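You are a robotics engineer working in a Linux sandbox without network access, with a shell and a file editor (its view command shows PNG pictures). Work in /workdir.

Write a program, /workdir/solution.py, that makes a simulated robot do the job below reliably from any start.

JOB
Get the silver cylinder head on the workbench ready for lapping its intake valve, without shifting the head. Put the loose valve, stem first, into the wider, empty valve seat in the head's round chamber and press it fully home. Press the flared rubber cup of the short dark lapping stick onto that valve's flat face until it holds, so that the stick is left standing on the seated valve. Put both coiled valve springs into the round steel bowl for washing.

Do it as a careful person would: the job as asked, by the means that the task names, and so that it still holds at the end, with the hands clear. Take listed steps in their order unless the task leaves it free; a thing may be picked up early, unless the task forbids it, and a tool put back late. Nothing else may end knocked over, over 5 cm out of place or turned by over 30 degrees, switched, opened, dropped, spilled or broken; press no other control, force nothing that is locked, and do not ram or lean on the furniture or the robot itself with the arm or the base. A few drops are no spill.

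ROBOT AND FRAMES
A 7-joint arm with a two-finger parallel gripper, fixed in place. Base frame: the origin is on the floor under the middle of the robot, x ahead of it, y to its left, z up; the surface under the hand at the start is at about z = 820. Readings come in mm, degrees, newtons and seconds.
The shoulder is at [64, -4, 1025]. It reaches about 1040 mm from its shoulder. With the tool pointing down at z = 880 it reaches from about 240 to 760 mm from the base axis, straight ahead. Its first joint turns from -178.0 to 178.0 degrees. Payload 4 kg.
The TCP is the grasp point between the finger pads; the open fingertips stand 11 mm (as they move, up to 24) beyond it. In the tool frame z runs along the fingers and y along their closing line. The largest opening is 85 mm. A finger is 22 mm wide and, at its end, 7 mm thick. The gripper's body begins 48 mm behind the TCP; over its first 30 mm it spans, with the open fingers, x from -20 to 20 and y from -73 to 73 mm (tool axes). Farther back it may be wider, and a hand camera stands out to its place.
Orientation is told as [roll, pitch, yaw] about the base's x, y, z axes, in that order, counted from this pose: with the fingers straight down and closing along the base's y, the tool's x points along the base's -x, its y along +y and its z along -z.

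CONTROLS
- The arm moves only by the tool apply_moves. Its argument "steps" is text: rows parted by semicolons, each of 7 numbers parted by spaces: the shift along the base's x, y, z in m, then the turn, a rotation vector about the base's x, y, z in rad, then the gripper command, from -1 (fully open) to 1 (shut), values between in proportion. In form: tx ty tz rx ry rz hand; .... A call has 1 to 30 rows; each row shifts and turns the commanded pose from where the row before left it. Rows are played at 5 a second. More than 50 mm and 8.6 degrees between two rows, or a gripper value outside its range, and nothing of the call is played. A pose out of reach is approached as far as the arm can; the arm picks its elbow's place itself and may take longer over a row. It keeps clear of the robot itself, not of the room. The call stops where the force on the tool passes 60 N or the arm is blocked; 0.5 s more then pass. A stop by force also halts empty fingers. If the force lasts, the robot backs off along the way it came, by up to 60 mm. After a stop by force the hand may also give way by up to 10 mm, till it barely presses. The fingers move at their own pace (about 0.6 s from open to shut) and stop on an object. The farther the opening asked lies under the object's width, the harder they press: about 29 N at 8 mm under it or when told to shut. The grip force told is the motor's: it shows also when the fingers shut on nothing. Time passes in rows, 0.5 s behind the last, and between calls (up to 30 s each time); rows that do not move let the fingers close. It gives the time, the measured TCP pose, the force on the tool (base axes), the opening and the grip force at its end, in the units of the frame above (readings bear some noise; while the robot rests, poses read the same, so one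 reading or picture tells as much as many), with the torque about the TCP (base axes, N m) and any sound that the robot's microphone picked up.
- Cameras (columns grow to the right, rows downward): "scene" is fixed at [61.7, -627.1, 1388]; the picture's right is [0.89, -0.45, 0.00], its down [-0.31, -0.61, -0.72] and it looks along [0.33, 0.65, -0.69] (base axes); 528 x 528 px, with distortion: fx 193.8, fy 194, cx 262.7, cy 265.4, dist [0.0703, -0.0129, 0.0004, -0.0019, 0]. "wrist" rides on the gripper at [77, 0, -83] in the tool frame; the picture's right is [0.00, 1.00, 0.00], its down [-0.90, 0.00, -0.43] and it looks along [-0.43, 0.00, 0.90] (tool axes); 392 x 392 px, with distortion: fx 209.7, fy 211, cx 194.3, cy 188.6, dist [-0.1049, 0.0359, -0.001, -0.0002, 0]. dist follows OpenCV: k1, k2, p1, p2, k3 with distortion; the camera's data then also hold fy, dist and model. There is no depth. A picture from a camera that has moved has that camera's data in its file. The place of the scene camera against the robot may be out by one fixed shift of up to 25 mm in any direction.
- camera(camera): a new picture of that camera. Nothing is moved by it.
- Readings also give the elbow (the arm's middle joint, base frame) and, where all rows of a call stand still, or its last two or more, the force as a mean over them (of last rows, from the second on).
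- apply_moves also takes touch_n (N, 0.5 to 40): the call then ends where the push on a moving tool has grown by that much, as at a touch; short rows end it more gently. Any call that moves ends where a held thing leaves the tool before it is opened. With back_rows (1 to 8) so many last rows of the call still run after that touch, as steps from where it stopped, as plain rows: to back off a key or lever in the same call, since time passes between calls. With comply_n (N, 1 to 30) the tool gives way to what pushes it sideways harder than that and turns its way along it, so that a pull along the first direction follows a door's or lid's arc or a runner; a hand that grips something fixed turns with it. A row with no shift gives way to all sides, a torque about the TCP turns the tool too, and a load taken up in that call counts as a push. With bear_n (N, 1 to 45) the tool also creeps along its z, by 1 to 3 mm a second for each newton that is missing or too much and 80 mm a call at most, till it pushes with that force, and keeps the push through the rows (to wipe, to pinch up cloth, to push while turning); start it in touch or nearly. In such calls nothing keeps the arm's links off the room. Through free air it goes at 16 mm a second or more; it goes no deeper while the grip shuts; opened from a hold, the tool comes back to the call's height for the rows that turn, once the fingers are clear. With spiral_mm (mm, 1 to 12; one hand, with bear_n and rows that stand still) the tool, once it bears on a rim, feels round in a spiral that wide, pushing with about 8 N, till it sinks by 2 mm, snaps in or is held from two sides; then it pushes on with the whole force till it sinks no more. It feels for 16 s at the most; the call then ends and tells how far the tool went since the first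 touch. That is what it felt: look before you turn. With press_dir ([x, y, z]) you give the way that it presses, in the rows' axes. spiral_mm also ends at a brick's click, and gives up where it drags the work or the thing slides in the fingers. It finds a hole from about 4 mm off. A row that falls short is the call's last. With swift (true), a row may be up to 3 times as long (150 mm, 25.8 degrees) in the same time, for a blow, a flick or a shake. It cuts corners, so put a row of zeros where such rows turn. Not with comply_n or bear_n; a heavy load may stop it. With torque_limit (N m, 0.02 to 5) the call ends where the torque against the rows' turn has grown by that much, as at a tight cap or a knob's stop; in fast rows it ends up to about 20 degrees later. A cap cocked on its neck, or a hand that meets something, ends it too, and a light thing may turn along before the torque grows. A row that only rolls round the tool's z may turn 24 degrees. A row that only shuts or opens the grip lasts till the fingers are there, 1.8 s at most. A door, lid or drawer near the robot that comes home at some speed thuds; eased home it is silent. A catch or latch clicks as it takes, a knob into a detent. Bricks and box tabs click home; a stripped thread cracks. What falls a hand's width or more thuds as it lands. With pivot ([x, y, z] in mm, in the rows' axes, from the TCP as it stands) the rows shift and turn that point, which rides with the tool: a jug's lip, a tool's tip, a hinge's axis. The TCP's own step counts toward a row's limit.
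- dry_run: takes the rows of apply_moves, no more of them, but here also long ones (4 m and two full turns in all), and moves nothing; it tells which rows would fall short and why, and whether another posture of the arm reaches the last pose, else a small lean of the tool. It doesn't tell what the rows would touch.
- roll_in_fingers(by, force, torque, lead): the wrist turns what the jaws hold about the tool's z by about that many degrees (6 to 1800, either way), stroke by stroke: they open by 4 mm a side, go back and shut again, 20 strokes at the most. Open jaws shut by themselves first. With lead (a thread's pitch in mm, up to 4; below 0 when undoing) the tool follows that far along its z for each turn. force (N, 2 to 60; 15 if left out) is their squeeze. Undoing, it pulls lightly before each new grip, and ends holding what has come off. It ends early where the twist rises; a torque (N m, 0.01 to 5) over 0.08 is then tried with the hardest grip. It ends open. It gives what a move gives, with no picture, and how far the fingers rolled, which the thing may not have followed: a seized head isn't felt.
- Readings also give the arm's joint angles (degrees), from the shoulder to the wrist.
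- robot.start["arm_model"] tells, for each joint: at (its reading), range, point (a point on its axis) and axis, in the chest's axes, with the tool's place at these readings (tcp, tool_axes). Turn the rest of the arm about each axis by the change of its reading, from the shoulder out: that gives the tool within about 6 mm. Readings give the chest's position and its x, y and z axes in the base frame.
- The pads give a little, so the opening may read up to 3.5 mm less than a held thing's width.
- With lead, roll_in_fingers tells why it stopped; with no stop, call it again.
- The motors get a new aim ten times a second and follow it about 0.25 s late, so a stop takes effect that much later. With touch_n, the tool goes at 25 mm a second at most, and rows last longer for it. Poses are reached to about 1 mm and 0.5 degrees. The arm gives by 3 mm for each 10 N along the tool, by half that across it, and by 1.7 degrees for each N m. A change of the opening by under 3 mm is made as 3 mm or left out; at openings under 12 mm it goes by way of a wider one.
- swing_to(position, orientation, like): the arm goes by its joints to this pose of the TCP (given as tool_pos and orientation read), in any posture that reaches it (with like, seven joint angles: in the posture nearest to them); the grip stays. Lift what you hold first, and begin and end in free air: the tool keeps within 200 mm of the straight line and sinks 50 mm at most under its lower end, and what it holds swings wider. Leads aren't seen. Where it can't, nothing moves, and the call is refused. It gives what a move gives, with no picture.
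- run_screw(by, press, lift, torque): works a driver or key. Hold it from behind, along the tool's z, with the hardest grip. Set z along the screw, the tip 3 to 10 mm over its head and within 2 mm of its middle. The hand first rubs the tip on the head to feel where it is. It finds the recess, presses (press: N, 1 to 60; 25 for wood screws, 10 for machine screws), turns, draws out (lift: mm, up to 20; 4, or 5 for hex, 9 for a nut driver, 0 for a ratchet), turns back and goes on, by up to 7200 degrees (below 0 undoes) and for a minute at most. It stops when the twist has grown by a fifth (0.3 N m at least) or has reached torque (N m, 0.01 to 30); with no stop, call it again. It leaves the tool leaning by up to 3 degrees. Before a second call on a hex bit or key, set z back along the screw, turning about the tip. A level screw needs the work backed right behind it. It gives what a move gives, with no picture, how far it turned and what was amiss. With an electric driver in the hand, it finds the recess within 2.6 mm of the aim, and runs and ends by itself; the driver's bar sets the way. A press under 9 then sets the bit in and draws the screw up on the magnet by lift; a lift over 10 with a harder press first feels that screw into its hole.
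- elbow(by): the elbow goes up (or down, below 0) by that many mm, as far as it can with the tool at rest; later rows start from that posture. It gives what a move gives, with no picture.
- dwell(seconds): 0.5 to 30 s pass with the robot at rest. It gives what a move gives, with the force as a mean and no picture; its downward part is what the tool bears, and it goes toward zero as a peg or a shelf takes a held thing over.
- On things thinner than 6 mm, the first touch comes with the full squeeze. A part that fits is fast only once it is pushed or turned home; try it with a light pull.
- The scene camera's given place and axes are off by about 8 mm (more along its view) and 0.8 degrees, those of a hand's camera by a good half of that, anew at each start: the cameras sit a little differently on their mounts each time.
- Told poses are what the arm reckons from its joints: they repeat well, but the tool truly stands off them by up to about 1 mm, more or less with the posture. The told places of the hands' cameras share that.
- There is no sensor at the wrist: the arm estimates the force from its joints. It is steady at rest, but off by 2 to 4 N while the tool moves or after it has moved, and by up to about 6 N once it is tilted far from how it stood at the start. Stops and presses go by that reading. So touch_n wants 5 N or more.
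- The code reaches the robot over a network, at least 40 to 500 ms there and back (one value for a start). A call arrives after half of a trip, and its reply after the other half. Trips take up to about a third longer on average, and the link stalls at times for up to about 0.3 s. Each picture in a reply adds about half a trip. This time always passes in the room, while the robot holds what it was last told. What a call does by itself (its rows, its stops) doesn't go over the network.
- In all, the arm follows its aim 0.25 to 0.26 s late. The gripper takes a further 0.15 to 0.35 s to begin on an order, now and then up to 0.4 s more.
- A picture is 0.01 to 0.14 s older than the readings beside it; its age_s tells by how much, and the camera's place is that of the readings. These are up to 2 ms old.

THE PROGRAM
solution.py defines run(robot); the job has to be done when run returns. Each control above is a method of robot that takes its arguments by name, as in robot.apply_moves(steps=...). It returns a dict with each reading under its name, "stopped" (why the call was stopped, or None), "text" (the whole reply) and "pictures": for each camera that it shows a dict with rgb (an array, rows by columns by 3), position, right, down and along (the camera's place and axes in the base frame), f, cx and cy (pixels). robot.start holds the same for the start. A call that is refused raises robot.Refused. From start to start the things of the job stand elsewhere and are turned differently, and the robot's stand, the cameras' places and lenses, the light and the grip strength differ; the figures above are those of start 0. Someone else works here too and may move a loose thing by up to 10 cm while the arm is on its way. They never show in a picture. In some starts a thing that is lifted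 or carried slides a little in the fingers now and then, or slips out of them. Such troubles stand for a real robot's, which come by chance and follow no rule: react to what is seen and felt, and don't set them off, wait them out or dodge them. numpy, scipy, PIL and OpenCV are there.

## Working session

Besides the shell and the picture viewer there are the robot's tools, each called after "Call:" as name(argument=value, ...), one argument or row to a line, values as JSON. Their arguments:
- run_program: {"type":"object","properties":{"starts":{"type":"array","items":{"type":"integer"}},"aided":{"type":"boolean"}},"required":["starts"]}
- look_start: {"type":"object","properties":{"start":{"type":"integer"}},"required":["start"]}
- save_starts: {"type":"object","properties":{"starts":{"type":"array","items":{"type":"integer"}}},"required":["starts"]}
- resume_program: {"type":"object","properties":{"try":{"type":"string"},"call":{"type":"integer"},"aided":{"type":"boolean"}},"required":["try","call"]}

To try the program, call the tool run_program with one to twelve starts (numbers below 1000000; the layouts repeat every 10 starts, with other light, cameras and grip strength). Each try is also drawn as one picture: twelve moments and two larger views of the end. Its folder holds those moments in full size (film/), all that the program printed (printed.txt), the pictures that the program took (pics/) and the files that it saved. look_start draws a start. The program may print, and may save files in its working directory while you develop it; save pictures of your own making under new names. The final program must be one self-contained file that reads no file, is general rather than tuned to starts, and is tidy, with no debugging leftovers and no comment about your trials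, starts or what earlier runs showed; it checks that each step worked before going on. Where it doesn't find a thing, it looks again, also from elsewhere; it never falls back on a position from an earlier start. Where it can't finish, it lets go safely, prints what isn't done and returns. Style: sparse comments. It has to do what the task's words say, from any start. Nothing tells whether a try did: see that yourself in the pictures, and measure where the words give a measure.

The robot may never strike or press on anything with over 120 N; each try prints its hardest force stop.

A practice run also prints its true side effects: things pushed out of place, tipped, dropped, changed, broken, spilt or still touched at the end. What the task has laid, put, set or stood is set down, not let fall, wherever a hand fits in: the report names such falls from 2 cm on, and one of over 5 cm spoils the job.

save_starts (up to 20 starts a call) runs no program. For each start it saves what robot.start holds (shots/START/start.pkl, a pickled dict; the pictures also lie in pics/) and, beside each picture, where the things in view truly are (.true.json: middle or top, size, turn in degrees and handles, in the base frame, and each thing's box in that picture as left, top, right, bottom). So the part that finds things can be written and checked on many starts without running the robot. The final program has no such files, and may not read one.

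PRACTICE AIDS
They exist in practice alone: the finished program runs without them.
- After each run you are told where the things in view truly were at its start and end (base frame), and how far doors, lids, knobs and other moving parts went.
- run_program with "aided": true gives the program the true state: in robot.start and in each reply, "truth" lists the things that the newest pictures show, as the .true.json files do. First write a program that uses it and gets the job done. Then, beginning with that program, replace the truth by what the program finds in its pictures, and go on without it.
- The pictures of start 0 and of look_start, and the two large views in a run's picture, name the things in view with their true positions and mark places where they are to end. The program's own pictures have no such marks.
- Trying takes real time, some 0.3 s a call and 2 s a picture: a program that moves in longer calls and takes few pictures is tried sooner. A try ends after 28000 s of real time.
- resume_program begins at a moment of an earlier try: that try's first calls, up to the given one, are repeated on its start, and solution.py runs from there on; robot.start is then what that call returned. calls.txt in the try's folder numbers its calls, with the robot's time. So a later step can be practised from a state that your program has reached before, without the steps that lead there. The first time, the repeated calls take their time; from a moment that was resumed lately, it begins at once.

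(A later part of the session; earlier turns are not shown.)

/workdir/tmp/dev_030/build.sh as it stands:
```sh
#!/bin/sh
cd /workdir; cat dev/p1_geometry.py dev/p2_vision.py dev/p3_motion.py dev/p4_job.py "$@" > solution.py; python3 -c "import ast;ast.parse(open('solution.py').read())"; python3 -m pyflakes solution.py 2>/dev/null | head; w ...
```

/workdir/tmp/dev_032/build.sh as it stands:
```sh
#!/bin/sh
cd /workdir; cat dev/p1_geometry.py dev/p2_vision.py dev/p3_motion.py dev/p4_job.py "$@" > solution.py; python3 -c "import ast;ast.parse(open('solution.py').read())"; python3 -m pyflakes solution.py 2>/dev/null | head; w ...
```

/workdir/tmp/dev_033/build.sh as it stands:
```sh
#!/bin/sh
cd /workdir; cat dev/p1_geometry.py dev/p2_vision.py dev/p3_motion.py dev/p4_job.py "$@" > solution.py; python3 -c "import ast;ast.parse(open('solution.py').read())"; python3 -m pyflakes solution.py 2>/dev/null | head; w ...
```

Call:
run_program(
  starts=[4100,4101,4102,4103,4104,4105,4106,4107,4108,4109,4113,4117],
)

```text
start 4100: the program ran to its end; ended at 440 s after 250 calls; force stops 0; side effects: none; picture: runs/039_start4100/film.png
truly, at the start (base frame, mm): intake valve middle [571.0, -403.0, 827.0], turned 105.0 degrees; valve spring middle [390.0, -620.0, 840.0], turned 90.0 degrees; steel wash bowl middle [309.0, -171.0, 850.0], turned -26.0 degrees; valve spring middle [378.0, -585.0, 840.0], turned 130.0 degrees; exhaust valve middle [523.0, -217.0, 867.0], turned -180.0 degrees; cylinder head middle [534.0, -235.0, 865.0], turned -180.0 degrees; oil can middle [280.0, 50.0, 913.0], turned -110.0 degrees; tube cap middle [628.0, -109.0, 830.0], turned 115.0 degrees; wire brush middle [492.0, 9.0, 828.0], turned 70.0 degrees; valve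 paste tube middle [620.0, -80.0, 829.0], turned 115.0 degrees; spring retainer middle [390.0, -500.0, 826.0], turned 90.0 degrees; lapping stick middle [700.0, -380.0, 853.0], turned 90.0 degrees; spring retainer middle [420.0, -530.0, 826.0], turned 90.0 degrees
truly, at the end (base frame, mm): intake valve middle [523.0, -243.0, 867.0], turned 28.0 degrees; valve spring middle [326.0, -180.0, 842.0], turned 126.0 degrees; steel wash bowl middle [309.0, -171.0, 850.0], turned -26.0 degrees; valve spring middle [290.0, -161.0, 842.0], turned 113.0 degrees; oil can middle [280.0, 50.0, 913.0], turned -110.0 degrees; lapping stick middle [523.0, -243.0, 935.0], turned 95.0 degrees; exhaust valve middle [523.0, -217.0, 867.0], turned -180.0 degrees; cylinder head middle [534.0, -235.0, 865.0], turned -180.0 degrees; wire brush middle [492.0, 9.0, 828.0], turned 70.0 degrees; spring retainer middle [390.0, -500.0, 826.0], turned 90.0 degrees; valve paste tube middle [620.0, -80.0, 829.0], turned 115.0 degrees
All done.

start 4101: the program ran to its end; ended at 513 s after 274 calls; force stops 0; side effects: none; picture: runs/039_start4101/film.png
truly, at the start (base frame, mm): intake valve middle [688.0, 190.0, 827.0], turned 150.0 degrees; valve spring middle [714.0, -92.0, 840.0], turned 135.0 degrees; steel wash bowl middle [393.0, 21.0, 850.0], turned 74.0 degrees; valve spring middle [681.0, -76.0, 840.0], turned 175.0 degrees; exhaust valve middle [524.0, 287.0, 867.0], turned -135.0 degrees; oil can middle [163.0, 304.0, 913.0], turned -65.0 degrees; cylinder head middle [544.0, 282.0, 865.0], turned -135.0 degrees; wire brush middle [341.0, 424.0, 828.0], turned 115.0 degrees; valve paste tube middle [495.0, 452.0, 829.0], turned 160.0 degrees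; tube cap middle [521.0, 437.0, 830.0], turned 160.0 degrees; funnel middle [28.0, 467.0, 882.0], turned 135.0 degrees
truly, at the end (base frame, mm): valve spring middle [386.0, 17.0, 842.0], turned 169.0 degrees; steel wash bowl middle [393.0, 21.0, 850.0], turned 74.0 degrees; valve spring middle [414.0, 21.0, 842.0], turned -174.0 degrees; spring retainer middle [629.0, -7.0, 826.0], turned 135.0 degrees; lapping stick middle [542.0, 268.0, 935.0], turned 141.0 degrees; oil can middle [163.0, 304.0, 913.0], turned -65.0 degrees; steel valve tray middle [679.0, -42.0, 842.0], turned 141.0 degrees; spring retainer middle [672.0, -7.0, 826.0], turned 135.0 degrees; cylinder head middle [544.0, 282.0, 865.0], turned -135.0 degrees
truly, parts that move: left workbench drawer slides from 0 (shut) to 320 (open) mm: 0 at the start, 0 to 0 on the way, 0 at the end
All done.

start 4102: the program ran to its end; ended at 518 s after 250 calls; force stops 0; side effects: none; picture: runs/039_start4102/film.png
truly, at the start (base frame, mm): intake valve middle [688.0, 190.0, 827.0], turned 150.0 degrees; intake valve guide top [542.0, 268.0, 834.0], turned -135.0 degrees; valve spring middle [714.0, -92.0, 840.0], turned 135.0 degrees; steel wash bowl middle [395.0, 109.0, 850.0], turned -70.0 degrees; valve spring middle [681.0, -76.0, 840.0], turned 175.0 degrees; spring retainer middle [629.0, -7.0, 826.0], turned 135.0 degrees; steel valve tray middle [679.0, -42.0, 842.0], turned 141.0 degrees; spring retainer middle [672.0, -7.0, 826.0], turned 135.0 degrees; torch middle [735.0, -283.0, 842.0], turned 150.0 degrees
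truly, at the end (base frame, mm): intake valve middle [542.0, 268.0, 867.0], turned 124.0 degrees; valve spring middle [376.0, 99.0, 842.0], turned 161.0 degrees; steel wash bowl middle [395.0, 109.0, 850.0], turned -69.0 degrees; valve spring middle [405.0, 108.0, 842.0], turned -152.0 degrees; lapping stick middle [542.0, 268.0, 935.0], turned 141.0 degrees; exhaust valve middle [524.0, 287.0, 867.0], turned -135.0 degrees; cylinder head middle [544.0, 282.0, 865.0], turned -135.0 degrees; oil can middle [163.0, 304.0, 913.0], turned -65.0 degrees; spring retainer middle [629.0, -7.0, 826.0], turned 135.0 degrees; spring retainer middle [672.0, -7.0, 826.0], turned 135.0 degrees; steel valve tray middle [679.0, -42.0, 842.0], turned 141.0 degrees; wire brush middle [341.0, 424.0, 828.0], turned 115.0 degrees
truly, parts that move: left workbench drawer slides from 0 (shut) to 320 (open) mm: 0 at the start, 0 to 0 on the way, 0 at the end
All done.

start 4103: the program ran to its end; ended at 437 s after 252 calls; force stops 0; side effects: none; picture: runs/039_start4103/film.png
truly, at the start (base frame, mm): intake valve middle [724.0, 225.0, 827.0], turned 150.0 degrees; intake valve guide top [577.0, 304.0, 834.0], turned -135.0 degrees; valve spring middle [750.0, -57.0, 840.0], turned 135.0 degrees; steel wash bowl middle [441.0, 149.0, 850.0], turned -130.0 degrees; valve spring middle [716.0, -40.0, 840.0], turned 175.0 degrees
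truly, at the end (base frame, mm): intake valve middle [578.0, 304.0, 868.0], turned 83.0 degrees; valve spring middle [422.0, 138.0, 842.0], turned 162.0 degrees; steel wash bowl middle [441.0, 149.0, 850.0], turned -130.0 degrees; valve spring middle [451.0, 149.0, 842.0], turned -115.0 degrees; lapping stick middle [577.0, 304.0, 935.0], turned 142.0 degrees; exhaust valve middle [559.0, 322.0, 867.0], turned -135.0 degrees; cylinder head middle [579.0, 317.0, 865.0], turned -135.0 degrees; spring retainer middle [665.0, 28.0, 826.0], turned 135.0 degrees; oil can middle [198.0, 340.0, 913.0], turned -65.0 degrees; spring retainer middle [707.0, 28.0, 826.0], turned 135.0 degrees; steel valve tray middle [714.0, -7.0, 842.0], turned 141.0 degrees; wire brush middle [377.0, 460.0, 828.0], turned 115.0 degrees
All done.

start 4104: the program ran to its end; ended at 567 s after 290 calls; force stops 0; side effects: none; picture: runs/039_start4104/film.png
truly, at the start (base frame, mm): intake valve middle [571.0, -353.0, 827.0], turned 105.0 degrees; valve spring middle [390.0, -570.0, 840.0], turned 90.0 degrees; steel wash bowl middle [318.0, -165.0, 850.0], turned 111.0 degrees; valve spring middle [378.0, -535.0, 840.0], turned 130.0 degrees; exhaust valve middle [523.0, -168.0, 867.0], turned -180.0 degrees; cylinder head middle [534.0, -185.0, 865.0], turned 180.0 degrees; spring retainer middle [390.0, -450.0, 826.0], turned 90.0 degrees
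truly, at the end (base frame, mm): intake valve middle [523.0, -193.0, 867.0], turned 28.0 degrees; valve spring middle [298.0, -151.0, 842.0], turned 125.0 degrees; steel wash bowl middle [318.0, -165.0, 850.0], turned 111.0 degrees; valve spring middle [337.0, -176.0, 842.0], turned -180.0 degrees; lapping stick middle [523.0, -194.0, 935.0], turned 95.0 degrees; oil can middle [280.0, 100.0, 913.0], turned -110.0 degrees; exhaust valve middle [523.0, -168.0, 867.0], turned 180.0 degrees; cylinder head middle [534.0, -185.0, 865.0], turned -180.0 degrees; spring retainer middle [390.0, -450.0, 826.0], turned 90.0 degrees; wire brush middle [492.0, 59.0, 828.0], turned 70.0 degrees; spring retainer middle [420.0, -480.0, 826.0], turned 90.0 degrees; steel valve tray middle [400.0, -510.0, 842.0], turned 96.0 degrees; valve paste tube middle [620.0, -31.0, 829.0], turned 115.0 degrees
truly, parts that move: left workbench drawer slides from 0 (shut) to 320 (open) mm: 0 at the start, 0 to 0 on the way, 0 at the end
All done.

start 4105: the program ran to its end; ended at 466 s after 259 calls; force stops 0; side effects: none; picture: runs/039_start4105/film.png
truly, at the start (base frame, mm): intake valve middle [571.0, -353.0, 827.0], turned 105.0 degrees; valve spring middle [390.0, -570.0, 840.0], turned 90.0 degrees; steel wash bowl middle [279.0, -233.0, 850.0], turned -128.0 degrees; valve spring middle [378.0, -535.0, 840.0], turned 130.0 degrees; exhaust valve middle [523.0, -168.0, 867.0], turned -180.0 degrees; cylinder head middle [534.0, -185.0, 865.0], turned 180.0 degrees; oil can middle [280.0, 100.0, 913.0], turned -110.0 degrees
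truly, at the end (base frame, mm): intake valve middle [523.0, -193.0, 867.0], turned 32.0 degrees; valve spring middle [270.0, -217.0, 842.0], turned 112.0 degrees; steel wash bowl middle [279.0, -233.0, 850.0], turned -128.0 degrees; valve spring middle [285.0, -244.0, 842.0], turned 154.0 degrees; lapping stick middle [523.0, -194.0, 935.0], turned 95.0 degrees; oil can middle [280.0, 100.0, 913.0], turned -110.0 degrees; exhaust valve middle [523.0, -168.0, 867.0], turned 180.0 degrees; spring retainer middle [390.0, -450.0, 826.0], turned 90.0 degrees; cylinder head middle [534.0, -185.0, 865.0], turned -180.0 degrees; spring retainer middle [420.0, -480.0, 826.0], turned 90.0 degrees; steel valve tray middle [400.0, -510.0, 842.0], turned 96.0 degrees
truly, parts that move: left workbench drawer slides from 0 (shut) to 320 (open) mm: 0 at the start, 0 to 0 on the way, 0 at the end
All done.

start 4106: the program ran to its end; ended at 485 s after 257 calls; force stops 0; side effects: none; picture: runs/039_start4106/film.png
truly, at the start (base frame, mm): intake valve middle [571.0, -353.0, 827.0], turned 105.0 degrees; valve spring middle [390.0, -570.0, 840.0], turned 90.0 degrees; steel wash bowl middle [332.0, -169.0, 850.0], turned -172.0 degrees; valve spring middle [378.0, -535.0, 840.0], turned 130.0 degrees; exhaust valve middle [523.0, -167.0, 867.0], turned -180.0 degrees; cylinder head middle [534.0, -185.0, 865.0], turned -180.0 degrees; spring retainer middle [390.0, -450.0, 826.0], turned 90.0 degrees; spring retainer middle [420.0, -480.0, 826.0], turned 90.0 degrees; steel valve tray middle [400.0, -510.0, 842.0], turned 96.0 degrees; lapping stick middle [700.0, -330.0, 853.0], turned 90.0 degrees; oil can middle [280.0, 100.0, 913.0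], turned -110.0 degrees; valve paste tube middle [620.0, -30.0, 829.0], turned 115.0 degrees; wire brush middle [492.0, 59.0, 828.0], turned 70.0 degrees
truly, at the end (base frame, mm): intake valve middle [523.0, -193.0, 867.0], turned 27.0 degrees; valve spring middle [350.0, -181.0, 842.0], turned 171.0 degrees; steel wash bowl middle [332.0, -169.0, 850.0], turned -172.0 degrees; valve spring middle [323.0, -165.0, 842.0], turned -128.0 degrees; lapping stick middle [523.0, -193.0, 935.0], turned 96.0 degrees; exhaust valve middle [523.0, -167.0, 867.0], turned -180.0 degrees; oil can middle [280.0, 100.0, 913.0], turned -110.0 degrees; cylinder head middle [534.0, -185.0, 865.0], turned -180.0 degrees; spring retainer middle [390.0, -450.0, 826.0], turned 90.0 degrees; wire brush middle [492.0, 59.0, 828.0], turned 70.0 degrees; spring retainer middle [420.0, -480.0, 826.0], turned 90.0 degrees; steel valve tray middle [400.0, -510.0, 842.0], turned 96.0 degrees; tube cap middle [628.0, -59.0, 830.0], turned 115.0 degrees; valve paste tube middle [620.0, -30.0, 829.0], turned 115.0 degrees
truly, parts that move: left workbench drawer slides from 0 (shut) to 320 (open) mm: 0 at the start, 0 to 0 on the way, 0 at the end
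All done.

start 4107: the program ran to its end; ended at 564 s after 270 calls; force stops 0; side effects: none; picture: runs/039_start4107/film.png
truly, at the start (base frame, mm): intake valve middle [571.0, -403.0, 827.0], turned 105.0 degrees; valve spring middle [390.0, -620.0, 840.0], turned 90.0 degrees; steel wash bowl middle [284.0, -297.0, 850.0], turned 35.0 degrees; valve spring middle [378.0, -585.0, 840.0], turned 130.0 degrees; oil can middle [280.0, 50.0, 913.0], turned -110.0 degrees; exhaust valve middle [523.0, -218.0, 867.0], turned -180.0 degrees; cylinder head middle [534.0, -235.0, 865.0], turned 180.0 degrees; wire brush middle [492.0, 9.0, 828.0], turned 70.0 degrees; valve paste tube middle [620.0, -81.0, 829.0], turned 115.0 degrees
truly, at the end (base frame, mm): intake valve middle [523.0, -244.0, 867.0], turned 24.0 degrees; valve spring middle [276.0, -293.0, 842.0], turned 104.0 degrees; steel wash bowl middle [284.0, -297.0, 850.0], turned 35.0 degrees; valve spring middle [295.0, -316.0, 842.0], turned 106.0 degrees; lapping stick middle [523.0, -243.0, 935.0], turned 118.0 degrees; exhaust valve middle [523.0, -218.0, 867.0], turned 180.0 degrees; spring retainer middle [390.0, -500.0, 826.0], turned 90.0 degrees; oil can middle [280.0, 50.0, 913.0], turned -110.0 degrees; cylinder head middle [534.0, -235.0, 865.0], turned -180.0 degrees; spring retainer middle [420.0, -530.0, 826.0], turned 90.0 degrees; steel valve tray middle [400.0, -560.0, 842.0], turned 96.0 degrees
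All done.

start 4108: the program ran to its end; ended at 584 s after 279 calls; force stops 0; side effects: none; picture: runs/039_start4108/film.png
truly, at the start (base frame, mm): intake valve middle [571.0, -353.0, 827.0], turned 105.0 degrees; valve spring middle [390.0, -570.0, 840.0], turned 90.0 degrees; steel wash bowl middle [335.0, -229.0, 850.0], turned -90.0 degrees; valve spring middle [378.0, -535.0, 840.0], turned 130.0 degrees; exhaust valve middle [523.0, -167.0, 867.0], turned -180.0 degrees; cylinder head middle [534.0, -185.0, 865.0], turned -180.0 degrees; spring retainer middle [390.0, -450.0, 826.0], turned 90.0 degrees; spring retainer middle [420.0, -480.0, 826.0], turned 90.0 degrees; steel valve tray middle [400.0, -510.0, 842.0], turned 96.0 degrees; tube cap middle [628.0, -59.0, 830.0], turned 115.0 degrees; lapping stick middle [700.0, -330.0, 853.0], turned 90.0 degrees; oil can middle [280.0, 100.0, 913.0], turned -110.0 degrees; valve paste tube middle [620.0, -30.0, 829.0], turned 115.0 degrees; wire brush middle [492.0, 59.0, 828.0], turned 70.0 degrees
truly, at the end (base frame, mm): intake valve middle [523.0, -193.0, 867.0], turned 32.0 degrees; valve spring middle [317.0, -218.0, 842.0], turned 117.0 degrees; steel wash bowl middle [335.0, -229.0, 850.0], turned -90.0 degrees; valve spring middle [340.0, -237.0, 842.0], turned 179.0 degrees; lapping stick middle [523.0, -193.0, 935.0], turned 96.0 degrees; exhaust valve middle [523.0, -167.0, 867.0], turned -180.0 degrees; cylinder head middle [534.0, -185.0, 865.0], turned -180.0 degrees; spring retainer middle [390.0, -450.0, 826.0], turned 90.0 degrees; oil can middle [280.0, 100.0, 913.0], turned -110.0 degrees; spring retainer middle [420.0, -480.0, 826.0], turned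 90.0 degrees; steel valve tray middle [400.0, -510.0, 842.0], turned 96.0 degrees; wire brush middle [492.0, 59.0, 828.0], turned 70.0 degrees; tube cap middle [628.0, -59.0, 830.0], turned 115.0 degrees
truly, parts that move: left workbench drawer slides from 0 (shut) to 320 (open) mm: 0 at the start, 0 to 0 on the way, 0 at the end
All done.

start 4109: the program ran to its end; ended at 507 s after 257 calls; force stops 0; side effects: none; picture: runs/039_start4109/film.png
truly, at the start (base frame, mm): intake valve middle [688.0, 190.0, 827.0], turned 150.0 degrees; valve spring middle [714.0, -92.0, 840.0], turned 135.0 degrees; steel wash bowl middle [298.0, 114.0, 850.0], turned -72.0 degrees; valve spring middle [681.0, -76.0, 840.0], turned 175.0 degrees; oil can middle [163.0, 304.0, 913.0], turned -65.0 degrees; exhaust valve middle [524.0, 287.0, 867.0], turned -135.0 degrees; wire brush middle [341.0, 424.0, 828.0], turned 115.0 degrees; cylinder head middle [544.0, 282.0, 865.0], turned -135.0 degrees; valve paste tube middle [495.0, 452.0, 829.0], turned 160.0 degrees; funnel middle [28.0, 467.0, 882.0], turned 135.0 degrees
truly, at the end (base frame, mm): intake valve middle [542.0, 269.0, 867.0], turned 80.0 degrees; intake valve guide top [542.0, 268.0, 834.0], turned -135.0 degrees; valve spring middle [315.0, 125.0, 842.0], turned -169.0 degrees; steel wash bowl middle [298.0, 114.0, 850.0], turned -72.0 degrees; valve spring middle [289.0, 110.0, 842.0], turned -176.0 degrees; oil can middle [163.0, 304.0, 913.0], turned -65.0 degrees; lapping stick middle [542.0, 268.0, 935.0], turned 138.0 degrees; cylinder head middle [544.0, 282.0, 865.0], turned -135.0 degrees; spring retainer middle [629.0, -7.0, 826.0], turned 135.0 degrees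; wire brush middle [341.0, 424.0, 828.0], turned 115.0 degrees
truly, parts that move: left workbench drawer slides from 0 (shut) to 320 (open) mm: 0 at the start, 0 to 0 on the way, 0 at the end
All done.

start 4113: the program ran to its end; ended at 479 s after 254 calls; force stops 0; side effects: none; picture: runs/039_start4113/film.png
truly, at the start (base frame, mm): intake valve middle [724.0, 225.0, 827.0], turned 150.0 degrees; valve spring middle [750.0, -57.0, 840.0], turned 135.0 degrees; steel wash bowl middle [441.0, 149.0, 850.0], turned -130.0 degrees; valve spring middle [716.0, -40.0, 840.0], turned 175.0 degrees; oil can middle [198.0, 340.0, 913.0], turned -65.0 degrees; exhaust valve middle [559.0, 322.0, 867.0], turned -135.0 degrees; cylinder head middle [579.0, 317.0, 865.0], turned -135.0 degrees
truly, at the end (base frame, mm): intake valve middle [578.0, 304.0, 867.0], turned 81.0 degrees; valve spring middle [422.0, 139.0, 842.0], turned 162.0 degrees; steel wash bowl middle [441.0, 149.0, 850.0], turned -130.0 degrees; valve spring middle [451.0, 150.0, 842.0], turned -160.0 degrees; lapping stick middle [577.0, 304.0, 935.0], turned 142.0 degrees; exhaust valve middle [559.0, 322.0, 867.0], turned -135.0 degrees; cylinder head middle [579.0, 317.0, 865.0], turned -135.0 degrees; spring retainer middle [665.0, 28.0, 826.0], turned 135.0 degrees; oil can middle [198.0, 340.0, 913.0], turned -65.0 degrees; spring retainer middle [707.0, 28.0, 826.0], turned 135.0 degrees; steel valve tray middle [714.0, -7.0, 842.0], turned 141.0 degrees; wire brush middle [377.0, 460.0, 828.0], turned 115.0 degrees
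All done.

start 4117: the program ran to its end; ended at 459 s after 261 calls; force stops 0; side effects: none; picture: runs/039_start4117/film.png
truly, at the start (base frame, mm): intake valve middle [571.0, -403.0, 827.0], turned 105.0 degrees; valve spring middle [390.0, -620.0, 840.0], turned 90.0 degrees; steel wash bowl middle [284.0, -297.0, 850.0], turned 35.0 degrees; valve spring middle [378.0, -585.0, 840.0], turned 130.0 degrees; exhaust valve middle [523.0, -217.0, 867.0], turned -180.0 degrees; cylinder head middle [534.0, -235.0, 865.0], turned -180.0 degrees; oil can middle [280.0, 50.0, 913.0], turned -110.0 degrees
truly, at the end (base frame, mm): intake valve middle [523.0, -243.0, 867.0], turned 24.0 degrees; valve spring middle [295.0, -315.0, 842.0], turned 103.0 degrees; steel wash bowl middle [284.0, -297.0, 850.0], turned 35.0 degrees; valve spring middle [275.0, -291.0, 842.0], turned 168.0 degrees; lapping stick middle [523.0, -243.0, 935.0], turned 94.0 degrees; exhaust valve middle [523.0, -217.0, 867.0], turned 180.0 degrees; spring retainer middle [390.0, -500.0, 826.0], turned 90.0 degrees; oil can middle [280.0, 50.0, 913.0], turned -110.0 degrees; cylinder head middle [534.0, -235.0, 865.0], turned -180.0 degrees; spring retainer middle [420.0, -530.0, 826.0], turned 90.0 degrees; steel valve tray middle [400.0, -560.0, 842.0], turned 96.0 degrees
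truly, parts that move: left workbench drawer slides from 0 (shut) to 320 (open) mm: 0 at the start, 0 to 0 on the way, 0 at the end
All done.
```

Call:
run_program(
  starts=[77120,77121,77122,77123,77124,77125,77126,77127,77128,77129,77131,77134],
)

```text
start 77120: the program ran to its end; ended at 515 s after 266 calls; force stops 0; side effects: none; picture: runs/040_start77120/film.png
truly, at the start (base frame, mm): intake valve middle [571.0, -403.0, 827.0], turned 105.0 degrees; valve spring middle [390.0, -620.0, 840.0], turned 90.0 degrees; steel wash bowl middle [309.0, -171.0, 850.0], turned -26.0 degrees; valve spring middle [378.0, -585.0, 840.0], turned 130.0 degrees; exhaust valve middle [523.0, -217.0, 867.0], turned -180.0 degrees; cylinder head middle [534.0, -235.0, 865.0], turned -180.0 degrees; oil can middle [280.0, 50.0, 913.0], turned -110.0 degrees; spring retainer middle [390.0, -500.0, 826.0], turned 90.0 degrees; spring retainer middle [420.0, -530.0, 826.0], turned 90.0 degrees; steel valve tray middle [400.0, -560.0, 842.0], turned 96.0 degrees
truly, at the end (base frame, mm): intake valve middle [523.0, -243.0, 867.0], turned 23.0 degrees; valve spring middle [327.0, -181.0, 842.0], turned 123.0 degrees; steel wash bowl middle [309.0, -171.0, 850.0], turned -26.0 degrees; valve spring middle [301.0, -166.0, 842.0], turned 156.0 degrees; oil can middle [280.0, 50.0, 913.0], turned -110.0 degrees; lapping stick middle [523.0, -243.0, 935.0], turned 95.0 degrees; exhaust valve middle [523.0, -217.0, 867.0], turned -180.0 degrees; cylinder head middle [534.0, -235.0, 865.0], turned -180.0 degrees; wire brush middle [492.0, 9.0, 828.0], turned 70.0 degrees; spring retainer middle [390.0, -500.0, 826.0], turned 90.0 degrees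; valve paste tube middle [620.0, -80.0, 829.0], turned 115.0 degrees
All done.

start 77121: the program ran to its end; ended at 472 s after 263 calls; force stops 0; side effects: none; picture: runs/040_start77121/film.png
truly, at the start (base frame, mm): intake valve middle [688.0, 190.0, 827.0], turned 150.0 degrees; valve spring middle [714.0, -92.0, 840.0], turned 135.0 degrees; steel wash bowl middle [393.0, 21.0, 850.0], turned 74.0 degrees; valve spring middle [681.0, -76.0, 840.0], turned 175.0 degrees; exhaust valve middle [524.0, 287.0, 867.0], turned -135.0 degrees; cylinder head middle [544.0, 282.0, 865.0], turned -135.0 degrees; oil can middle [163.0, 304.0, 913.0], turned -65.0 degrees; wire brush middle [341.0, 424.0, 828.0], turned 115.0 degrees; tube cap middle [521.0, 437.0, 830.0], turned 160.0 degrees; valve paste tube middle [495.0, 452.0, 829.0], turned 160.0 degrees
truly, at the end (base frame, mm): intake valve guide top [542.0, 268.0, 834.0], turned -135.0 degrees; valve spring middle [413.0, 22.0, 842.0], turned 148.0 degrees; steel wash bowl middle [393.0, 21.0, 850.0], turned 74.0 degrees; valve spring middle [372.0, 22.0, 842.0], turned 165.0 degrees; spring retainer middle [629.0, -7.0, 826.0], turned 135.0 degrees; lapping stick middle [542.0, 268.0, 935.0], turned 132.0 degrees; oil can middle [163.0, 304.0, 913.0], turned -65.0 degrees; steel valve tray middle [679.0, -42.0, 842.0], turned 141.0 degrees; spring retainer middle [672.0, -7.0, 826.0], turned 135.0 degrees; cylinder head middle [544.0, 282.0, 865.0], turned -135.0 degrees
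All done.

start 77122: the program ran to its end; ended at 429 s after 249 calls; force stops 0; side effects: none; picture: runs/040_start77122/film.png
truly, at the start (base frame, mm): intake valve middle [688.0, 190.0, 827.0], turned 150.0 degrees; valve spring middle [714.0, -92.0, 840.0], turned 135.0 degrees; steel wash bowl middle [395.0, 109.0, 850.0], turned -70.0 degrees; valve spring middle [681.0, -76.0, 840.0], turned 175.0 degrees; exhaust valve middle [524.0, 287.0, 867.0], turned -135.0 degrees; cylinder head middle [544.0, 282.0, 865.0], turned -135.0 degrees; oil can middle [163.0, 304.0, 913.0], turned -65.0 degrees; wire brush middle [341.0, 424.0, 828.0], turned 115.0 degrees; tube cap middle [521.0, 437.0, 830.0], turned 160.0 degrees; valve paste tube middle [495.0, 452.0, 829.0], turned 160.0 degrees
truly, at the end (base frame, mm): intake valve middle [542.0, 268.0, 867.0], turned 77.0 degrees; valve spring middle [377.0, 99.0, 842.0], turned 161.0 degrees; steel wash bowl middle [395.0, 109.0, 850.0], turned -69.0 degrees; valve spring middle [405.0, 109.0, 842.0], turned -160.0 degrees; lapping stick middle [542.0, 268.0, 935.0], turned 141.0 degrees; exhaust valve middle [524.0, 287.0, 867.0], turned -135.0 degrees; oil can middle [163.0, 304.0, 913.0], turned -65.0 degrees; cylinder head middle [544.0, 282.0, 865.0], turned -135.0 degrees; spring retainer middle [629.0, -7.0, 826.0], turned 135.0 degrees; spring retainer middle [672.0, -7.0, 826.0], turned 135.0 degrees; steel valve tray middle [679.0, -42.0, 842.0], turned 141.0 degrees; wire brush middle [341.0, 424.0, 828.0], turned 115.0 degrees
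truly, parts that move: left workbench drawer slides from 0 (shut) to 320 (open) mm: 0 at the start, 0 to 0 on the way, 0 at the end
All done.

start 77123: the program ran to its end; ended at 426 s after 255 calls; force stops 0; side effects: none; picture: runs/040_start77123/film.png
truly, at the start (base frame, mm): intake valve middle [724.0, 225.0, 827.0], turned 150.0 degrees; valve spring middle [750.0, -57.0, 840.0], turned 135.0 degrees; steel wash bowl middle [441.0, 149.0, 850.0], turned -130.0 degrees; valve spring middle [716.0, -40.0, 840.0], turned 175.0 degrees
truly, at the end (base frame, mm): intake valve middle [578.0, 304.0, 867.0], turned 80.0 degrees; valve spring middle [423.0, 139.0, 842.0], turned 162.0 degrees; steel wash bowl middle [441.0, 149.0, 850.0], turned -130.0 degrees; valve spring middle [450.0, 149.0, 842.0], turned -115.0 degrees; lapping stick middle [577.0, 304.0, 935.0], turned 142.0 degrees; exhaust valve middle [559.0, 322.0, 867.0], turned -135.0 degrees; cylinder head middle [579.0, 317.0, 865.0], turned -135.0 degrees; spring retainer middle [665.0, 28.0, 826.0], turned 135.0 degrees; oil can middle [198.0, 340.0, 913.0], turned -65.0 degrees; spring retainer middle [707.0, 28.0, 826.0], turned 135.0 degrees; steel valve tray middle [714.0, -7.0, 842.0], turned 141.0 degrees; wire brush middle [377.0, 460.0, 828.0], turned 115.0 degrees
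All done.

start 77124: the program ran to its end; ended at 617 s after 301 calls; force stops 0; side effects: none; picture: runs/040_start77124/film.png
truly, at the start (base frame, mm): intake valve middle [571.0, -353.0, 827.0], turned 105.0 degrees; valve spring middle [390.0, -570.0, 840.0], turned 90.0 degrees; steel wash bowl middle [318.0, -165.0, 850.0], turned 111.0 degrees; valve spring middle [378.0, -535.0, 840.0], turned 130.0 degrees; spring retainer middle [390.0, -450.0, 826.0], turned 90.0 degrees; steel valve tray middle [400.0, -510.0, 842.0], turned 96.0 degrees; spring retainer middle [420.0, -480.0, 826.0], turned 90.0 degrees; exhaust valve middle [523.0, -167.0, 867.0], turned -180.0 degrees; cylinder head middle [534.0, -185.0, 865.0], turned -180.0 degrees; oil can middle [280.0, 100.0, 913.0], turned -110.0 degrees
truly, at the end (base frame, mm): intake valve middle [523.0, -193.0, 867.0], turned -92.0 degrees; valve spring middle [390.0, -570.0, 840.0], turned 90.0 degrees; steel wash bowl middle [318.0, -165.0, 850.0], turned 111.0 degrees; valve spring middle [336.0, -156.0, 842.0], turned -117.0 degrees; lapping stick middle [523.0, -193.0, 935.0], turned 83.0 degrees; exhaust valve middle [523.0, -167.0, 867.0], turned -180.0 degrees; cylinder head middle [534.0, -185.0, 865.0], turned -180.0 degrees; spring retainer middle [390.0, -450.0, 826.0], turned 90.0 degrees; spring retainer middle [420.0, -480.0, 826.0], turned 90.0 degrees; steel valve tray middle [400.0, -510.0, 842.0], turned 96.0 degrees; tube cap middle [628.0, -59.0, 830.0], turned 115.0 degrees; valve paste tube middle [620.0, -30.0, 829.0], turned 115.0 degrees
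truly, parts that move: left workbench drawer slides from 0 (shut) to 320 (open) mm: 0 at the start, 0 to 0 on the way, 0 at the end
wash_springs: no clear way there
wash_springs: no clear way there
wash_springs: no clear way there
wash_springs: no clear way there
wash_springs: no clear way there
Not done: putting both springs into the bowl

start 77125: the program ran to its end; ended at 439 s after 257 calls; force stops 0; side effects: none; picture: runs/040_start77125/film.png
truly, at the start (base frame, mm): intake valve middle [571.0, -353.0, 827.0], turned 105.0 degrees; valve spring middle [390.0, -570.0, 840.0], turned 90.0 degrees; steel wash bowl middle [279.0, -233.0, 850.0], turned -128.0 degrees; valve spring middle [378.0, -535.0, 840.0], turned 130.0 degrees; exhaust valve middle [523.0, -168.0, 867.0], turned -180.0 degrees; spring retainer middle [390.0, -450.0, 826.0], turned 90.0 degrees; cylinder head middle [534.0, -185.0, 865.0], turned 180.0 degrees; spring retainer middle [420.0, -480.0, 826.0], turned 90.0 degrees; steel valve tray middle [400.0, -510.0, 842.0], turned 96.0 degrees; oil can middle [280.0, 100.0, 913.0], turned -110.0 degrees
truly, at the end (base frame, mm): intake valve middle [523.0, -193.0, 868.0], turned 31.0 degrees; valve spring middle [268.0, -214.0, 842.0], turned 114.0 degrees; steel wash bowl middle [279.0, -233.0, 850.0], turned -128.0 degrees; valve spring middle [284.0, -242.0, 842.0], turned 171.0 degrees; lapping stick middle [523.0, -194.0, 935.0], turned 96.0 degrees; oil can middle [280.0, 100.0, 913.0], turned -110.0 degrees; exhaust valve middle [523.0, -168.0, 867.0], turned 180.0 degrees; spring retainer middle [390.0, -450.0, 826.0], turned 90.0 degrees; cylinder head middle [534.0, -185.0, 865.0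], turned -180.0 degrees; spring retainer middle [420.0, -480.0, 826.0], turned 90.0 degrees; steel valve tray middle [400.0, -510.0, 842.0], turned 96.0 degrees
truly, parts that move: left workbench drawer slides from 0 (shut) to 320 (open) mm: 0 at the start, 0 to 0 on the way, 0 at the end
All done.

start 77126: the program ran to its end; ended at 434 s after 264 calls; force stops 0; side effects: none; picture: runs/040_start77126/film.png
truly, at the start (base frame, mm): intake valve middle [571.0, -353.0, 827.0], turned 105.0 degrees; valve spring middle [390.0, -570.0, 840.0], turned 90.0 degrees; steel wash bowl middle [332.0, -169.0, 850.0], turned -172.0 degrees; valve spring middle [378.0, -535.0, 840.0], turned 130.0 degrees; spring retainer middle [390.0, -450.0, 826.0], turned 90.0 degrees; steel valve tray middle [400.0, -510.0, 842.0], turned 96.0 degrees; spring retainer middle [420.0, -480.0, 826.0], turned 90.0 degrees; cylinder head middle [534.0, -185.0, 865.0], turned -180.0 degrees; torch middle [270.0, -720.0, 842.0], turned 105.0 degrees
truly, at the end (base frame, mm): intake valve middle [523.0, -193.0, 867.0], turned 33.0 degrees; valve spring middle [349.0, -180.0, 842.0], turned 119.0 degrees; steel wash bowl middle [332.0, -169.0, 850.0], turned -172.0 degrees; valve spring middle [323.0, -164.0, 842.0], turned 155.0 degrees; lapping stick middle [523.0, -193.0, 935.0], turned 67.0 degrees; exhaust valve middle [523.0, -167.0, 867.0], turned 180.0 degrees; oil can middle [280.0, 100.0, 913.0], turned -110.0 degrees; cylinder head middle [534.0, -185.0, 865.0], turned -180.0 degrees; spring retainer middle [390.0, -450.0, 826.0], turned 90.0 degrees; wire brush middle [492.0, 59.0, 828.0], turned 70.0 degrees; spring retainer middle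 [420.0, -480.0, 826.0], turned 90.0 degrees; steel valve tray middle [400.0, -510.0, 842.0], turned 96.0 degrees; tube cap middle [628.0, -59.0, 830.0], turned 115.0 degrees; valve paste tube middle [620.0, -30.0, 829.0], turned 115.0 degrees
truly, parts that move: left workbench drawer slides from 0 (shut) to 320 (open) mm: 0 at the start, 0 to 0 on the way, 0 at the end
All done.

start 77127: the program ran to its end; ended at 477 s after 270 calls; force stops 0; side effects: none; picture: runs/040_start77127/film.png
truly, at the start (base frame, mm): intake valve middle [571.0, -403.0, 827.0], turned 105.0 degrees; valve spring middle [390.0, -620.0, 840.0], turned 90.0 degrees; steel wash bowl middle [284.0, -297.0, 850.0], turned 35.0 degrees; valve spring middle [378.0, -585.0, 840.0], turned 130.0 degrees; oil can middle [280.0, 50.0, 913.0], turned -110.0 degrees; exhaust valve middle [523.0, -218.0, 867.0], turned -180.0 degrees; cylinder head middle [534.0, -235.0, 865.0], turned 180.0 degrees; wire brush middle [492.0, 9.0, 828.0], turned 70.0 degrees; valve paste tube middle [620.0, -81.0, 829.0], turned 115.0 degrees
truly, at the end (base frame, mm): intake valve middle [523.0, -243.0, 868.0], turned 23.0 degrees; valve spring middle [276.0, -292.0, 842.0], turned 78.0 degrees; steel wash bowl middle [284.0, -297.0, 850.0], turned 35.0 degrees; valve spring middle [294.0, -315.0, 842.0], turned 105.0 degrees; lapping stick middle [523.0, -244.0, 935.0], turned 95.0 degrees; exhaust valve middle [523.0, -218.0, 867.0], turned 180.0 degrees; spring retainer middle [390.0, -500.0, 826.0], turned 90.0 degrees; oil can middle [280.0, 50.0, 913.0], turned -110.0 degrees; cylinder head middle [534.0, -235.0, 865.0], turned -180.0 degrees; spring retainer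 middle [420.0, -530.0, 826.0], turned 90.0 degrees; steel valve tray middle [400.0, -560.0, 842.0], turned 96.0 degrees
All done.

start 77128: the program ran to its end; ended at 509 s after 281 calls; force stops 0; side effects: bench lapping stick tipped; picture: runs/040_start77128/film.png
truly, at the start (base frame, mm): intake valve middle [571.0, -353.0, 827.0], turned 105.0 degrees; valve spring middle [390.0, -570.0, 840.0], turned 90.0 degrees; steel wash bowl middle [335.0, -229.0, 850.0], turned -90.0 degrees; valve spring middle [378.0, -535.0, 840.0], turned 130.0 degrees; oil can middle [280.0, 100.0, 913.0], turned -110.0 degrees; exhaust valve middle [523.0, -167.0, 867.0], turned -180.0 degrees; wire brush middle [492.0, 59.0, 828.0], turned 70.0 degrees; cylinder head middle [534.0, -185.0, 865.0], turned -180.0 degrees; valve paste tube middle [620.0, -30.0, 829.0], turned 115.0 degrees; tube cap middle [628.0, -59.0, 830.0], turned 115.0 degrees; funnel middle [300.0, 310.0, 882.0], turned 90.0 degrees
truly, at the end (base frame, mm): intake valve middle [523.0, -193.0, 867.0], turned 38.0 degrees; valve spring middle [318.0, -219.0, 842.0], turned 110.0 degrees; steel wash bowl middle [335.0, -229.0, 850.0], turned -90.0 degrees; valve spring middle [340.0, -238.0, 842.0], turned 162.0 degrees; exhaust valve middle [523.0, -167.0, 867.0], turned -180.0 degrees; cylinder head middle [534.0, -185.0, 865.0], turned -180.0 degrees; spring retainer middle [390.0, -450.0, 826.0], turned 90.0 degrees; oil can middle [280.0, 100.0, 913.0], turned -110.0 degrees; spring retainer middle [420.0, -480.0, 826.0], turned 90.0 degrees; steel valve tray middle [400.0, -510.0, 842.0], turned 96.0 degrees; lapping stick middle [628.0, -204.0, 828.0], turned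 -177.0 degrees; wire brush middle [492.0, 59.0, 828.0], turned 70.0 degrees; tube cap middle [628.0, -59.0, 830.0], turned 115.0 degrees
truly, parts that move: left workbench drawer slides from 0 (shut) to 320 (open) mm: 0 at the start, 0 to 0 on the way, 0 at the end
stand_stick: the stick slipped out of the fingers
stand_stick: no clear way there
stand_stick: no clear way there
stand_stick: no clear way there
stand_stick: no clear way there
Not done: standing the stick on the valve

start 77129: the program ran to its end; ended at 498 s after 253 calls; force stops 0; side effects: none; picture: runs/040_start77129/film.png
truly, at the start (base frame, mm): intake valve middle [688.0, 190.0, 827.0], turned 150.0 degrees; valve spring middle [714.0, -92.0, 840.0], turned 135.0 degrees; steel wash bowl middle [298.0, 114.0, 850.0], turned -72.0 degrees; valve spring middle [681.0, -76.0, 840.0], turned 175.0 degrees
truly, at the end (base frame, mm): intake valve middle [542.0, 269.0, 868.0], turned 91.0 degrees; intake valve guide top [542.0, 268.0, 834.0], turned -135.0 degrees; valve spring middle [318.0, 126.0, 842.0], turned -173.0 degrees; steel wash bowl middle [298.0, 114.0, 850.0], turned -72.0 degrees; valve spring middle [287.0, 109.0, 842.0], turned -178.0 degrees; oil can middle [162.0, 304.0, 913.0], turned -65.0 degrees; lapping stick middle [542.0, 268.0, 935.0], turned 138.0 degrees; cylinder head middle [544.0, 282.0, 865.0], turned -135.0 degrees; spring retainer middle [629.0, -7.0, 826.0], turned 135.0 degrees; wire brush middle [341.0, 424.0, 828.0], turned 115.0 degrees
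truly, parts that move: left workbench drawer slides from 0 (shut) to 320 (open) mm: 0 at the start, 0 to 0 on the way, 0 at the end
All done.

start 77131: the program ran to its end; ended at 542 s after 270 calls; force stops 0; side effects: none; picture: runs/040_start77131/film.png
truly, at the start (base frame, mm): intake valve middle [688.0, 190.0, 827.0], turned 150.0 degrees; valve spring middle [714.0, -92.0, 840.0], turned 135.0 degrees; steel wash bowl middle [393.0, 21.0, 850.0], turned 74.0 degrees; valve spring middle [681.0, -76.0, 840.0], turned 175.0 degrees; exhaust valve middle [524.0, 287.0, 867.0], turned -135.0 degrees; cylinder head middle [544.0, 282.0, 865.0], turned -135.0 degrees; wire brush middle [341.0, 424.0, 828.0], turned 115.0 degrees; tube cap middle [521.0, 437.0, 830.0], turned 160.0 degrees; valve paste tube middle [495.0, 452.0, 829.0], turned 160.0 degrees; oil can middle [163.0, 304.0, 913.0], turned -65.0 degrees; lapping stick middle [764.0, 297.0, 853.0], turned 135.0 degrees
truly, at the end (base frame, mm): valve spring middle [371.0, 22.0, 842.0], turned 117.0 degrees; steel wash bowl middle [393.0, 21.0, 850.0], turned 74.0 degrees; valve spring middle [414.0, 21.0, 842.0], turned 163.0 degrees; spring retainer middle [629.0, -7.0, 826.0], turned 135.0 degrees; lapping stick middle [542.0, 268.0, 935.0], turned 141.0 degrees; oil can middle [163.0, 304.0, 913.0], turned -65.0 degrees; spring retainer middle [672.0, -7.0, 826.0], turned 135.0 degrees; steel valve tray middle [679.0, -42.0, 842.0], turned 141.0 degrees; cylinder head middle [544.0, 282.0, 865.0], turned -135.0 degrees
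truly, parts that move: left workbench drawer slides from 0 (shut) to 320 (open) mm: 0 at the start, 0 to 0 on the way, 0 at the end
All done.

start 77134: the program ran to its end; ended at 439 s after 254 calls; force stops 0; side effects: none; picture: runs/040_start77134/film.png
truly, at the start (base frame, mm): intake valve middle [571.0, -353.0, 827.0], turned 105.0 degrees; valve spring middle [390.0, -570.0, 840.0], turned 90.0 degrees; steel wash bowl middle [318.0, -165.0, 850.0], turned 111.0 degrees; valve spring middle [378.0, -535.0, 840.0], turned 130.0 degrees; exhaust valve middle [523.0, -167.0, 867.0], turned -180.0 degrees; cylinder head middle [534.0, -185.0, 865.0], turned -180.0 degrees; oil can middle [280.0, 100.0, 913.0], turned -110.0 degrees; wire brush middle [492.0, 59.0, 828.0], turned 70.0 degrees; valve paste tube middle [620.0, -30.0, 829.0], turned 115.0 degrees
truly, at the end (base frame, mm): intake valve middle [523.0, -193.0, 867.0], turned 32.0 degrees; valve spring middle [335.0, -174.0, 842.0], turned 126.0 degrees; steel wash bowl middle [318.0, -165.0, 850.0], turned 111.0 degrees; valve spring middle [300.0, -154.0, 842.0], turned -173.0 degrees; lapping stick middle [523.0, -193.0, 935.0], turned 95.0 degrees; oil can middle [280.0, 100.0, 913.0], turned -110.0 degrees; exhaust valve middle [523.0, -167.0, 867.0], turned -180.0 degrees; cylinder head middle [534.0, -185.0, 865.0], turned -180.0 degrees; spring retainer middle [390.0, -450.0, 826.0], turned 90.0 degrees; wire brush middle [492.0, 59.0, 828.0], turned 70.0 degrees; spring retainer middle [420.0, -480.0, 826.0], turned 90.0 degrees; steel valve tray middle [400.0, -510.0, 842.0], turned 96.0 degrees; valve paste tube middle [620.0, -30.0, 829.0], turned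 115.0 degrees
truly, parts that move: left workbench drawer slides from 0 (shut) to 320 (open) mm: 0 at the start, 0 to 0 on the way, 0 at the end
All done.
```

```bash
cd /workdir && dev/build.sh dev/trace.py
```

```text
1662 solution.py
```

Call:
run_program(
  starts=[77124,77128],
  aided=true,
)

```text
start 77124: the program ran to its end; ended at 632 s after 323 calls; force stops 0; side effects: none; picture: runs/041_start77124/film.png
truly, at the start (base frame, mm): intake valve middle [571.0, -353.0, 827.0], turned 105.0 degrees; valve spring middle [390.0, -570.0, 840.0], turned 90.0 degrees; steel wash bowl middle [318.0, -165.0, 850.0], turned 111.0 degrees; valve spring middle [378.0, -535.0, 840.0], turned 130.0 degrees; spring retainer middle [390.0, -450.0, 826.0], turned 90.0 degrees; steel valve tray middle [400.0, -510.0, 842.0], turned 96.0 degrees; spring retainer middle [420.0, -480.0, 826.0], turned 90.0 degrees; exhaust valve middle [523.0, -167.0, 867.0], turned -180.0 degrees; cylinder head middle [534.0, -185.0, 865.0], turned -180.0 degrees; oil can middle [280.0, 100.0, 913.0], turned -110.0 degrees
truly, at the end (base frame, mm): intake valve middle [523.0, -193.0, 867.0], turned -92.0 degrees; valve spring middle [337.0, -154.0, 842.0], turned -173.0 degrees; steel wash bowl middle [318.0, -165.0, 850.0], turned 111.0 degrees; valve spring middle [378.0, -535.0, 840.0], turned 130.0 degrees; lapping stick middle [523.0, -193.0, 935.0], turned 95.0 degrees; exhaust valve middle [523.0, -167.0, 867.0], turned -180.0 degrees; cylinder head middle [534.0, -185.0, 865.0], turned -180.0 degrees; spring retainer middle [390.0, -450.0, 826.0], turned 90.0 degrees; spring retainer middle [420.0, -480.0, 826.0], turned 90.0 degrees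; steel valve tray middle [400.0, -510.0, 842.0], turned 96.0 degrees; tube cap middle [628.0, -59.0, 830.0], turned 115.0 degrees; valve paste tube middle [620.0, -30.0, 829.0], turned 115.0 degrees
truly, parts that move: left workbench drawer slides from 0 (shut) to 320 (open) mm: 0 at the start, 0 to 0 on the way, 0 at the end
wash_springs: no clear way there
wash_springs: no clear way there
wash_springs: no clear way there
wash_springs: no clear way there
wash_springs: no clear way there
Not done: putting both springs into the bowl
cpu 148 pics 53 elbow 1102.9 roll 163.3

start 77128: the program ran to its end; ended at 404 s after 247 calls; force stops 0; side effects: none; picture: runs/041_start77128/film.png
truly, at the start (base frame, mm): intake valve middle [571.0, -353.0, 827.0], turned 105.0 degrees; valve spring middle [390.0, -570.0, 840.0], turned 90.0 degrees; steel wash bowl middle [335.0, -229.0, 850.0], turned -90.0 degrees; valve spring middle [378.0, -535.0, 840.0], turned 130.0 degrees; oil can middle [280.0, 100.0, 913.0], turned -110.0 degrees; exhaust valve middle [523.0, -167.0, 867.0], turned -180.0 degrees; wire brush middle [492.0, 59.0, 828.0], turned 70.0 degrees; cylinder head middle [534.0, -185.0, 865.0], turned -180.0 degrees; valve paste tube middle [620.0, -30.0, 829.0], turned 115.0 degrees; tube cap middle [628.0, -59.0, 830.0], turned 115.0 degrees; funnel middle [300.0, 310.0, 882.0], turned 90.0 degrees
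truly, at the end (base frame, mm): intake valve middle [523.0, -193.0, 868.0], turned 30.0 degrees; valve spring middle [340.0, -238.0, 842.0], turned 110.0 degrees; steel wash bowl middle [335.0, -229.0, 850.0], turned -90.0 degrees; valve spring middle [316.0, -219.0, 842.0], turned 178.0 degrees; lapping stick middle [523.0, -193.0, 935.0], turned 82.0 degrees; exhaust valve middle [523.0, -167.0, 867.0], turned -180.0 degrees; cylinder head middle [534.0, -185.0, 865.0], turned -180.0 degrees; spring retainer middle [390.0, -450.0, 826.0], turned 90.0 degrees; oil can middle [280.0, 100.0, 913.0], turned -110.0 degrees; spring retainer middle [420.0, -480.0, 826.0], turned 90.0 degrees; steel valve tray middle [400.0, -510.0, 842.0], turned 96.0 degrees; wire brush middle [492.0, 59.0, 828.0], turned 70.0 degrees; tube cap middle [628.0, -59.0, 830.0], turned 115.0 degrees
truly, parts that move: left workbench drawer slides from 0 (shut) to 320 (open) mm: 0 at the start, 0 to 0 on the way, 0 at the end
All done.
cpu 75 pics 41 elbow 1110.9 roll 169.8
```

```bash
cd /workdir && grep -n "grasp <\|HOLD\|nudge\|put_aside\|set_down\|look_into_bowl ->\|PRINT\|= grasp\|inspect ->\|on_head" runs/041_start77124/trace.txt | sed 's/  */ /g' | cut -c1-190 | head -40
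```

```text
18: 98.1 = inspect -> [<valve/L-8 [ 570.6 -352.2 827.1 -20.7] 0.28 err[-0.4 0.8 0.1]>]
19: 98.1 grasp <valve/L-8 [ 570.6 -352.2 827.1 -20.7] 0.28 err[-0.4 0.8 0.1]>
24: 117.3 HOLD s 0.70 True roll 0.00
26: 119.5 = grasp -> True
51: 225.1 = inspect -> [<stick/S [ 699.9 -330. 852.7 0. ] 0.36 err[-0.1 0. -0.3]>]
52: 225.1 grasp <stick/S [ 699.9 -330. 852.7 0. ] 0.36 err[-0.1 0. -0.3]>
57: 242.2 HOLD s 10 True roll 0.00
59: 244.4 = grasp -> True
74: 289.1 = look_into_bowl -> []
80: 313.9 = inspect -> [<spring/S [ 390. -570.4 839.7 0. ] 0.46 err[ 0. -0.4 -0.3]>, <spring/S [ 378. -535.2 839.7 0. ] 0.45 err[-0. -0.2 -0.3]>]
81: 313.9 grasp <spring/S [ 390. -570.4 839.7 0. ] 0.46 err[ 0. -0.4 -0.3]>
86: 334.2 HOLD s 10 True roll 0.00
88: 336.4 = grasp -> True
91: 343.1 set_down [ 331.86 -156.88 860.2 ] R(-149,-27.4) 31.80
98: 362.6 = look_into_bowl -> [<spring/S [ 334.2 -154.6 841.7 0. ] 0.24 err[-2.8 -0.6 -0.3]>]
103: 374.9 = inspect -> [<spring/S [ 377.4 -535. 839.7 0. ] 0.45 err[-0.6 -0. -0.3]>]
104: 374.9 grasp <spring/S [ 377.4 -535. 839.7 0. ] 0.45 err[-0.6 -0. -0.3]>
107: 392.2 grasp <spring/S [ 377.4 -535. 839.7 0. ] 0.45 err[-0.6 -0. -0.3]>
108: 392.2 nudge <spring/S [ 377.4 -535. 839.7 0. ] 0.45 err[-0.6 -0. -0.3]>
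109: 392.2 PRINT wash_springs: no clear way there
116: 416.7 = look_into_bowl -> [<spring/S [ 335.3 -152.9 841.7 0. ] 0.26 err[-1.7 1.1 -0.3]>]
121: 432.9 = inspect -> [<spring/S [ 378. -534.6 839.7 0. ] 0.48 err[-0. 0.4 -0.3]>]
122: 432.9 grasp <spring/S [ 378. -534.6 839.7 0. ] 0.48 err[-0. 0.4 -0.3]>
125: 446.1 grasp <spring/S [ 378. -534.6 839.7 0. ] 0.48 err[-0. 0.4 -0.3]>
126: 446.1 nudge <spring/S [ 378. -534.6 839.7 0. ] 0.48 err[-0. 0.4 -0.3]>
127: 446.1 PRINT wash_springs: no clear way there
134: 469.6 = look_into_bowl -> [<spring/S [ 336.5 -154.1 841.7 0. ] 0.31 err[-0.5 -0.1 -0.3]>]
139: 483.5 = inspect -> [<spring/S [ 378. -534.5 839.7 0. ] 0.43 err[-0. 0.5 -0.3]>]
140: 483.5 grasp <spring/S [ 378. -534.5 839.7 0. ] 0.43 err[-0. 0.5 -0.3]>
143: 496.8 grasp <spring/S [ 378. -534.5 839.7 0. ] 0.43 err[-0. 0.5 -0.3]>
144: 496.8 nudge <spring/S [ 378. -534.5 839.7 0. ] 0.43 err[-0. 0.5 -0.3]>
145: 496.8 PRINT wash_springs: no clear way there
152: 518.4 = look_into_bowl -> [<spring/S [ 334.2 -154.6 841.7 0. ] 0.24 err[-2.8 -0.6 -0.3]>]
157: 532.2 = inspect -> [<spring/S [ 377.9 -534.8 839.7 0. ] 0.48 err[-0.1 0.2 -0.3]>]
158: 532.2 grasp <spring/S [ 377.9 -534.8 839.7 0. ] 0.48 err[-0.1 0.2 -0.3]>
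163: 551.6 HOLD s 10 True roll 0.00
165: 553.8 = grasp -> True
167: 553.8 PRINT wash_springs: no clear way there
168: 553.8 put_aside
169: 553.8 set_down [ 381.3 -535.1 857.42] R(1,-20.0) 36.60
```

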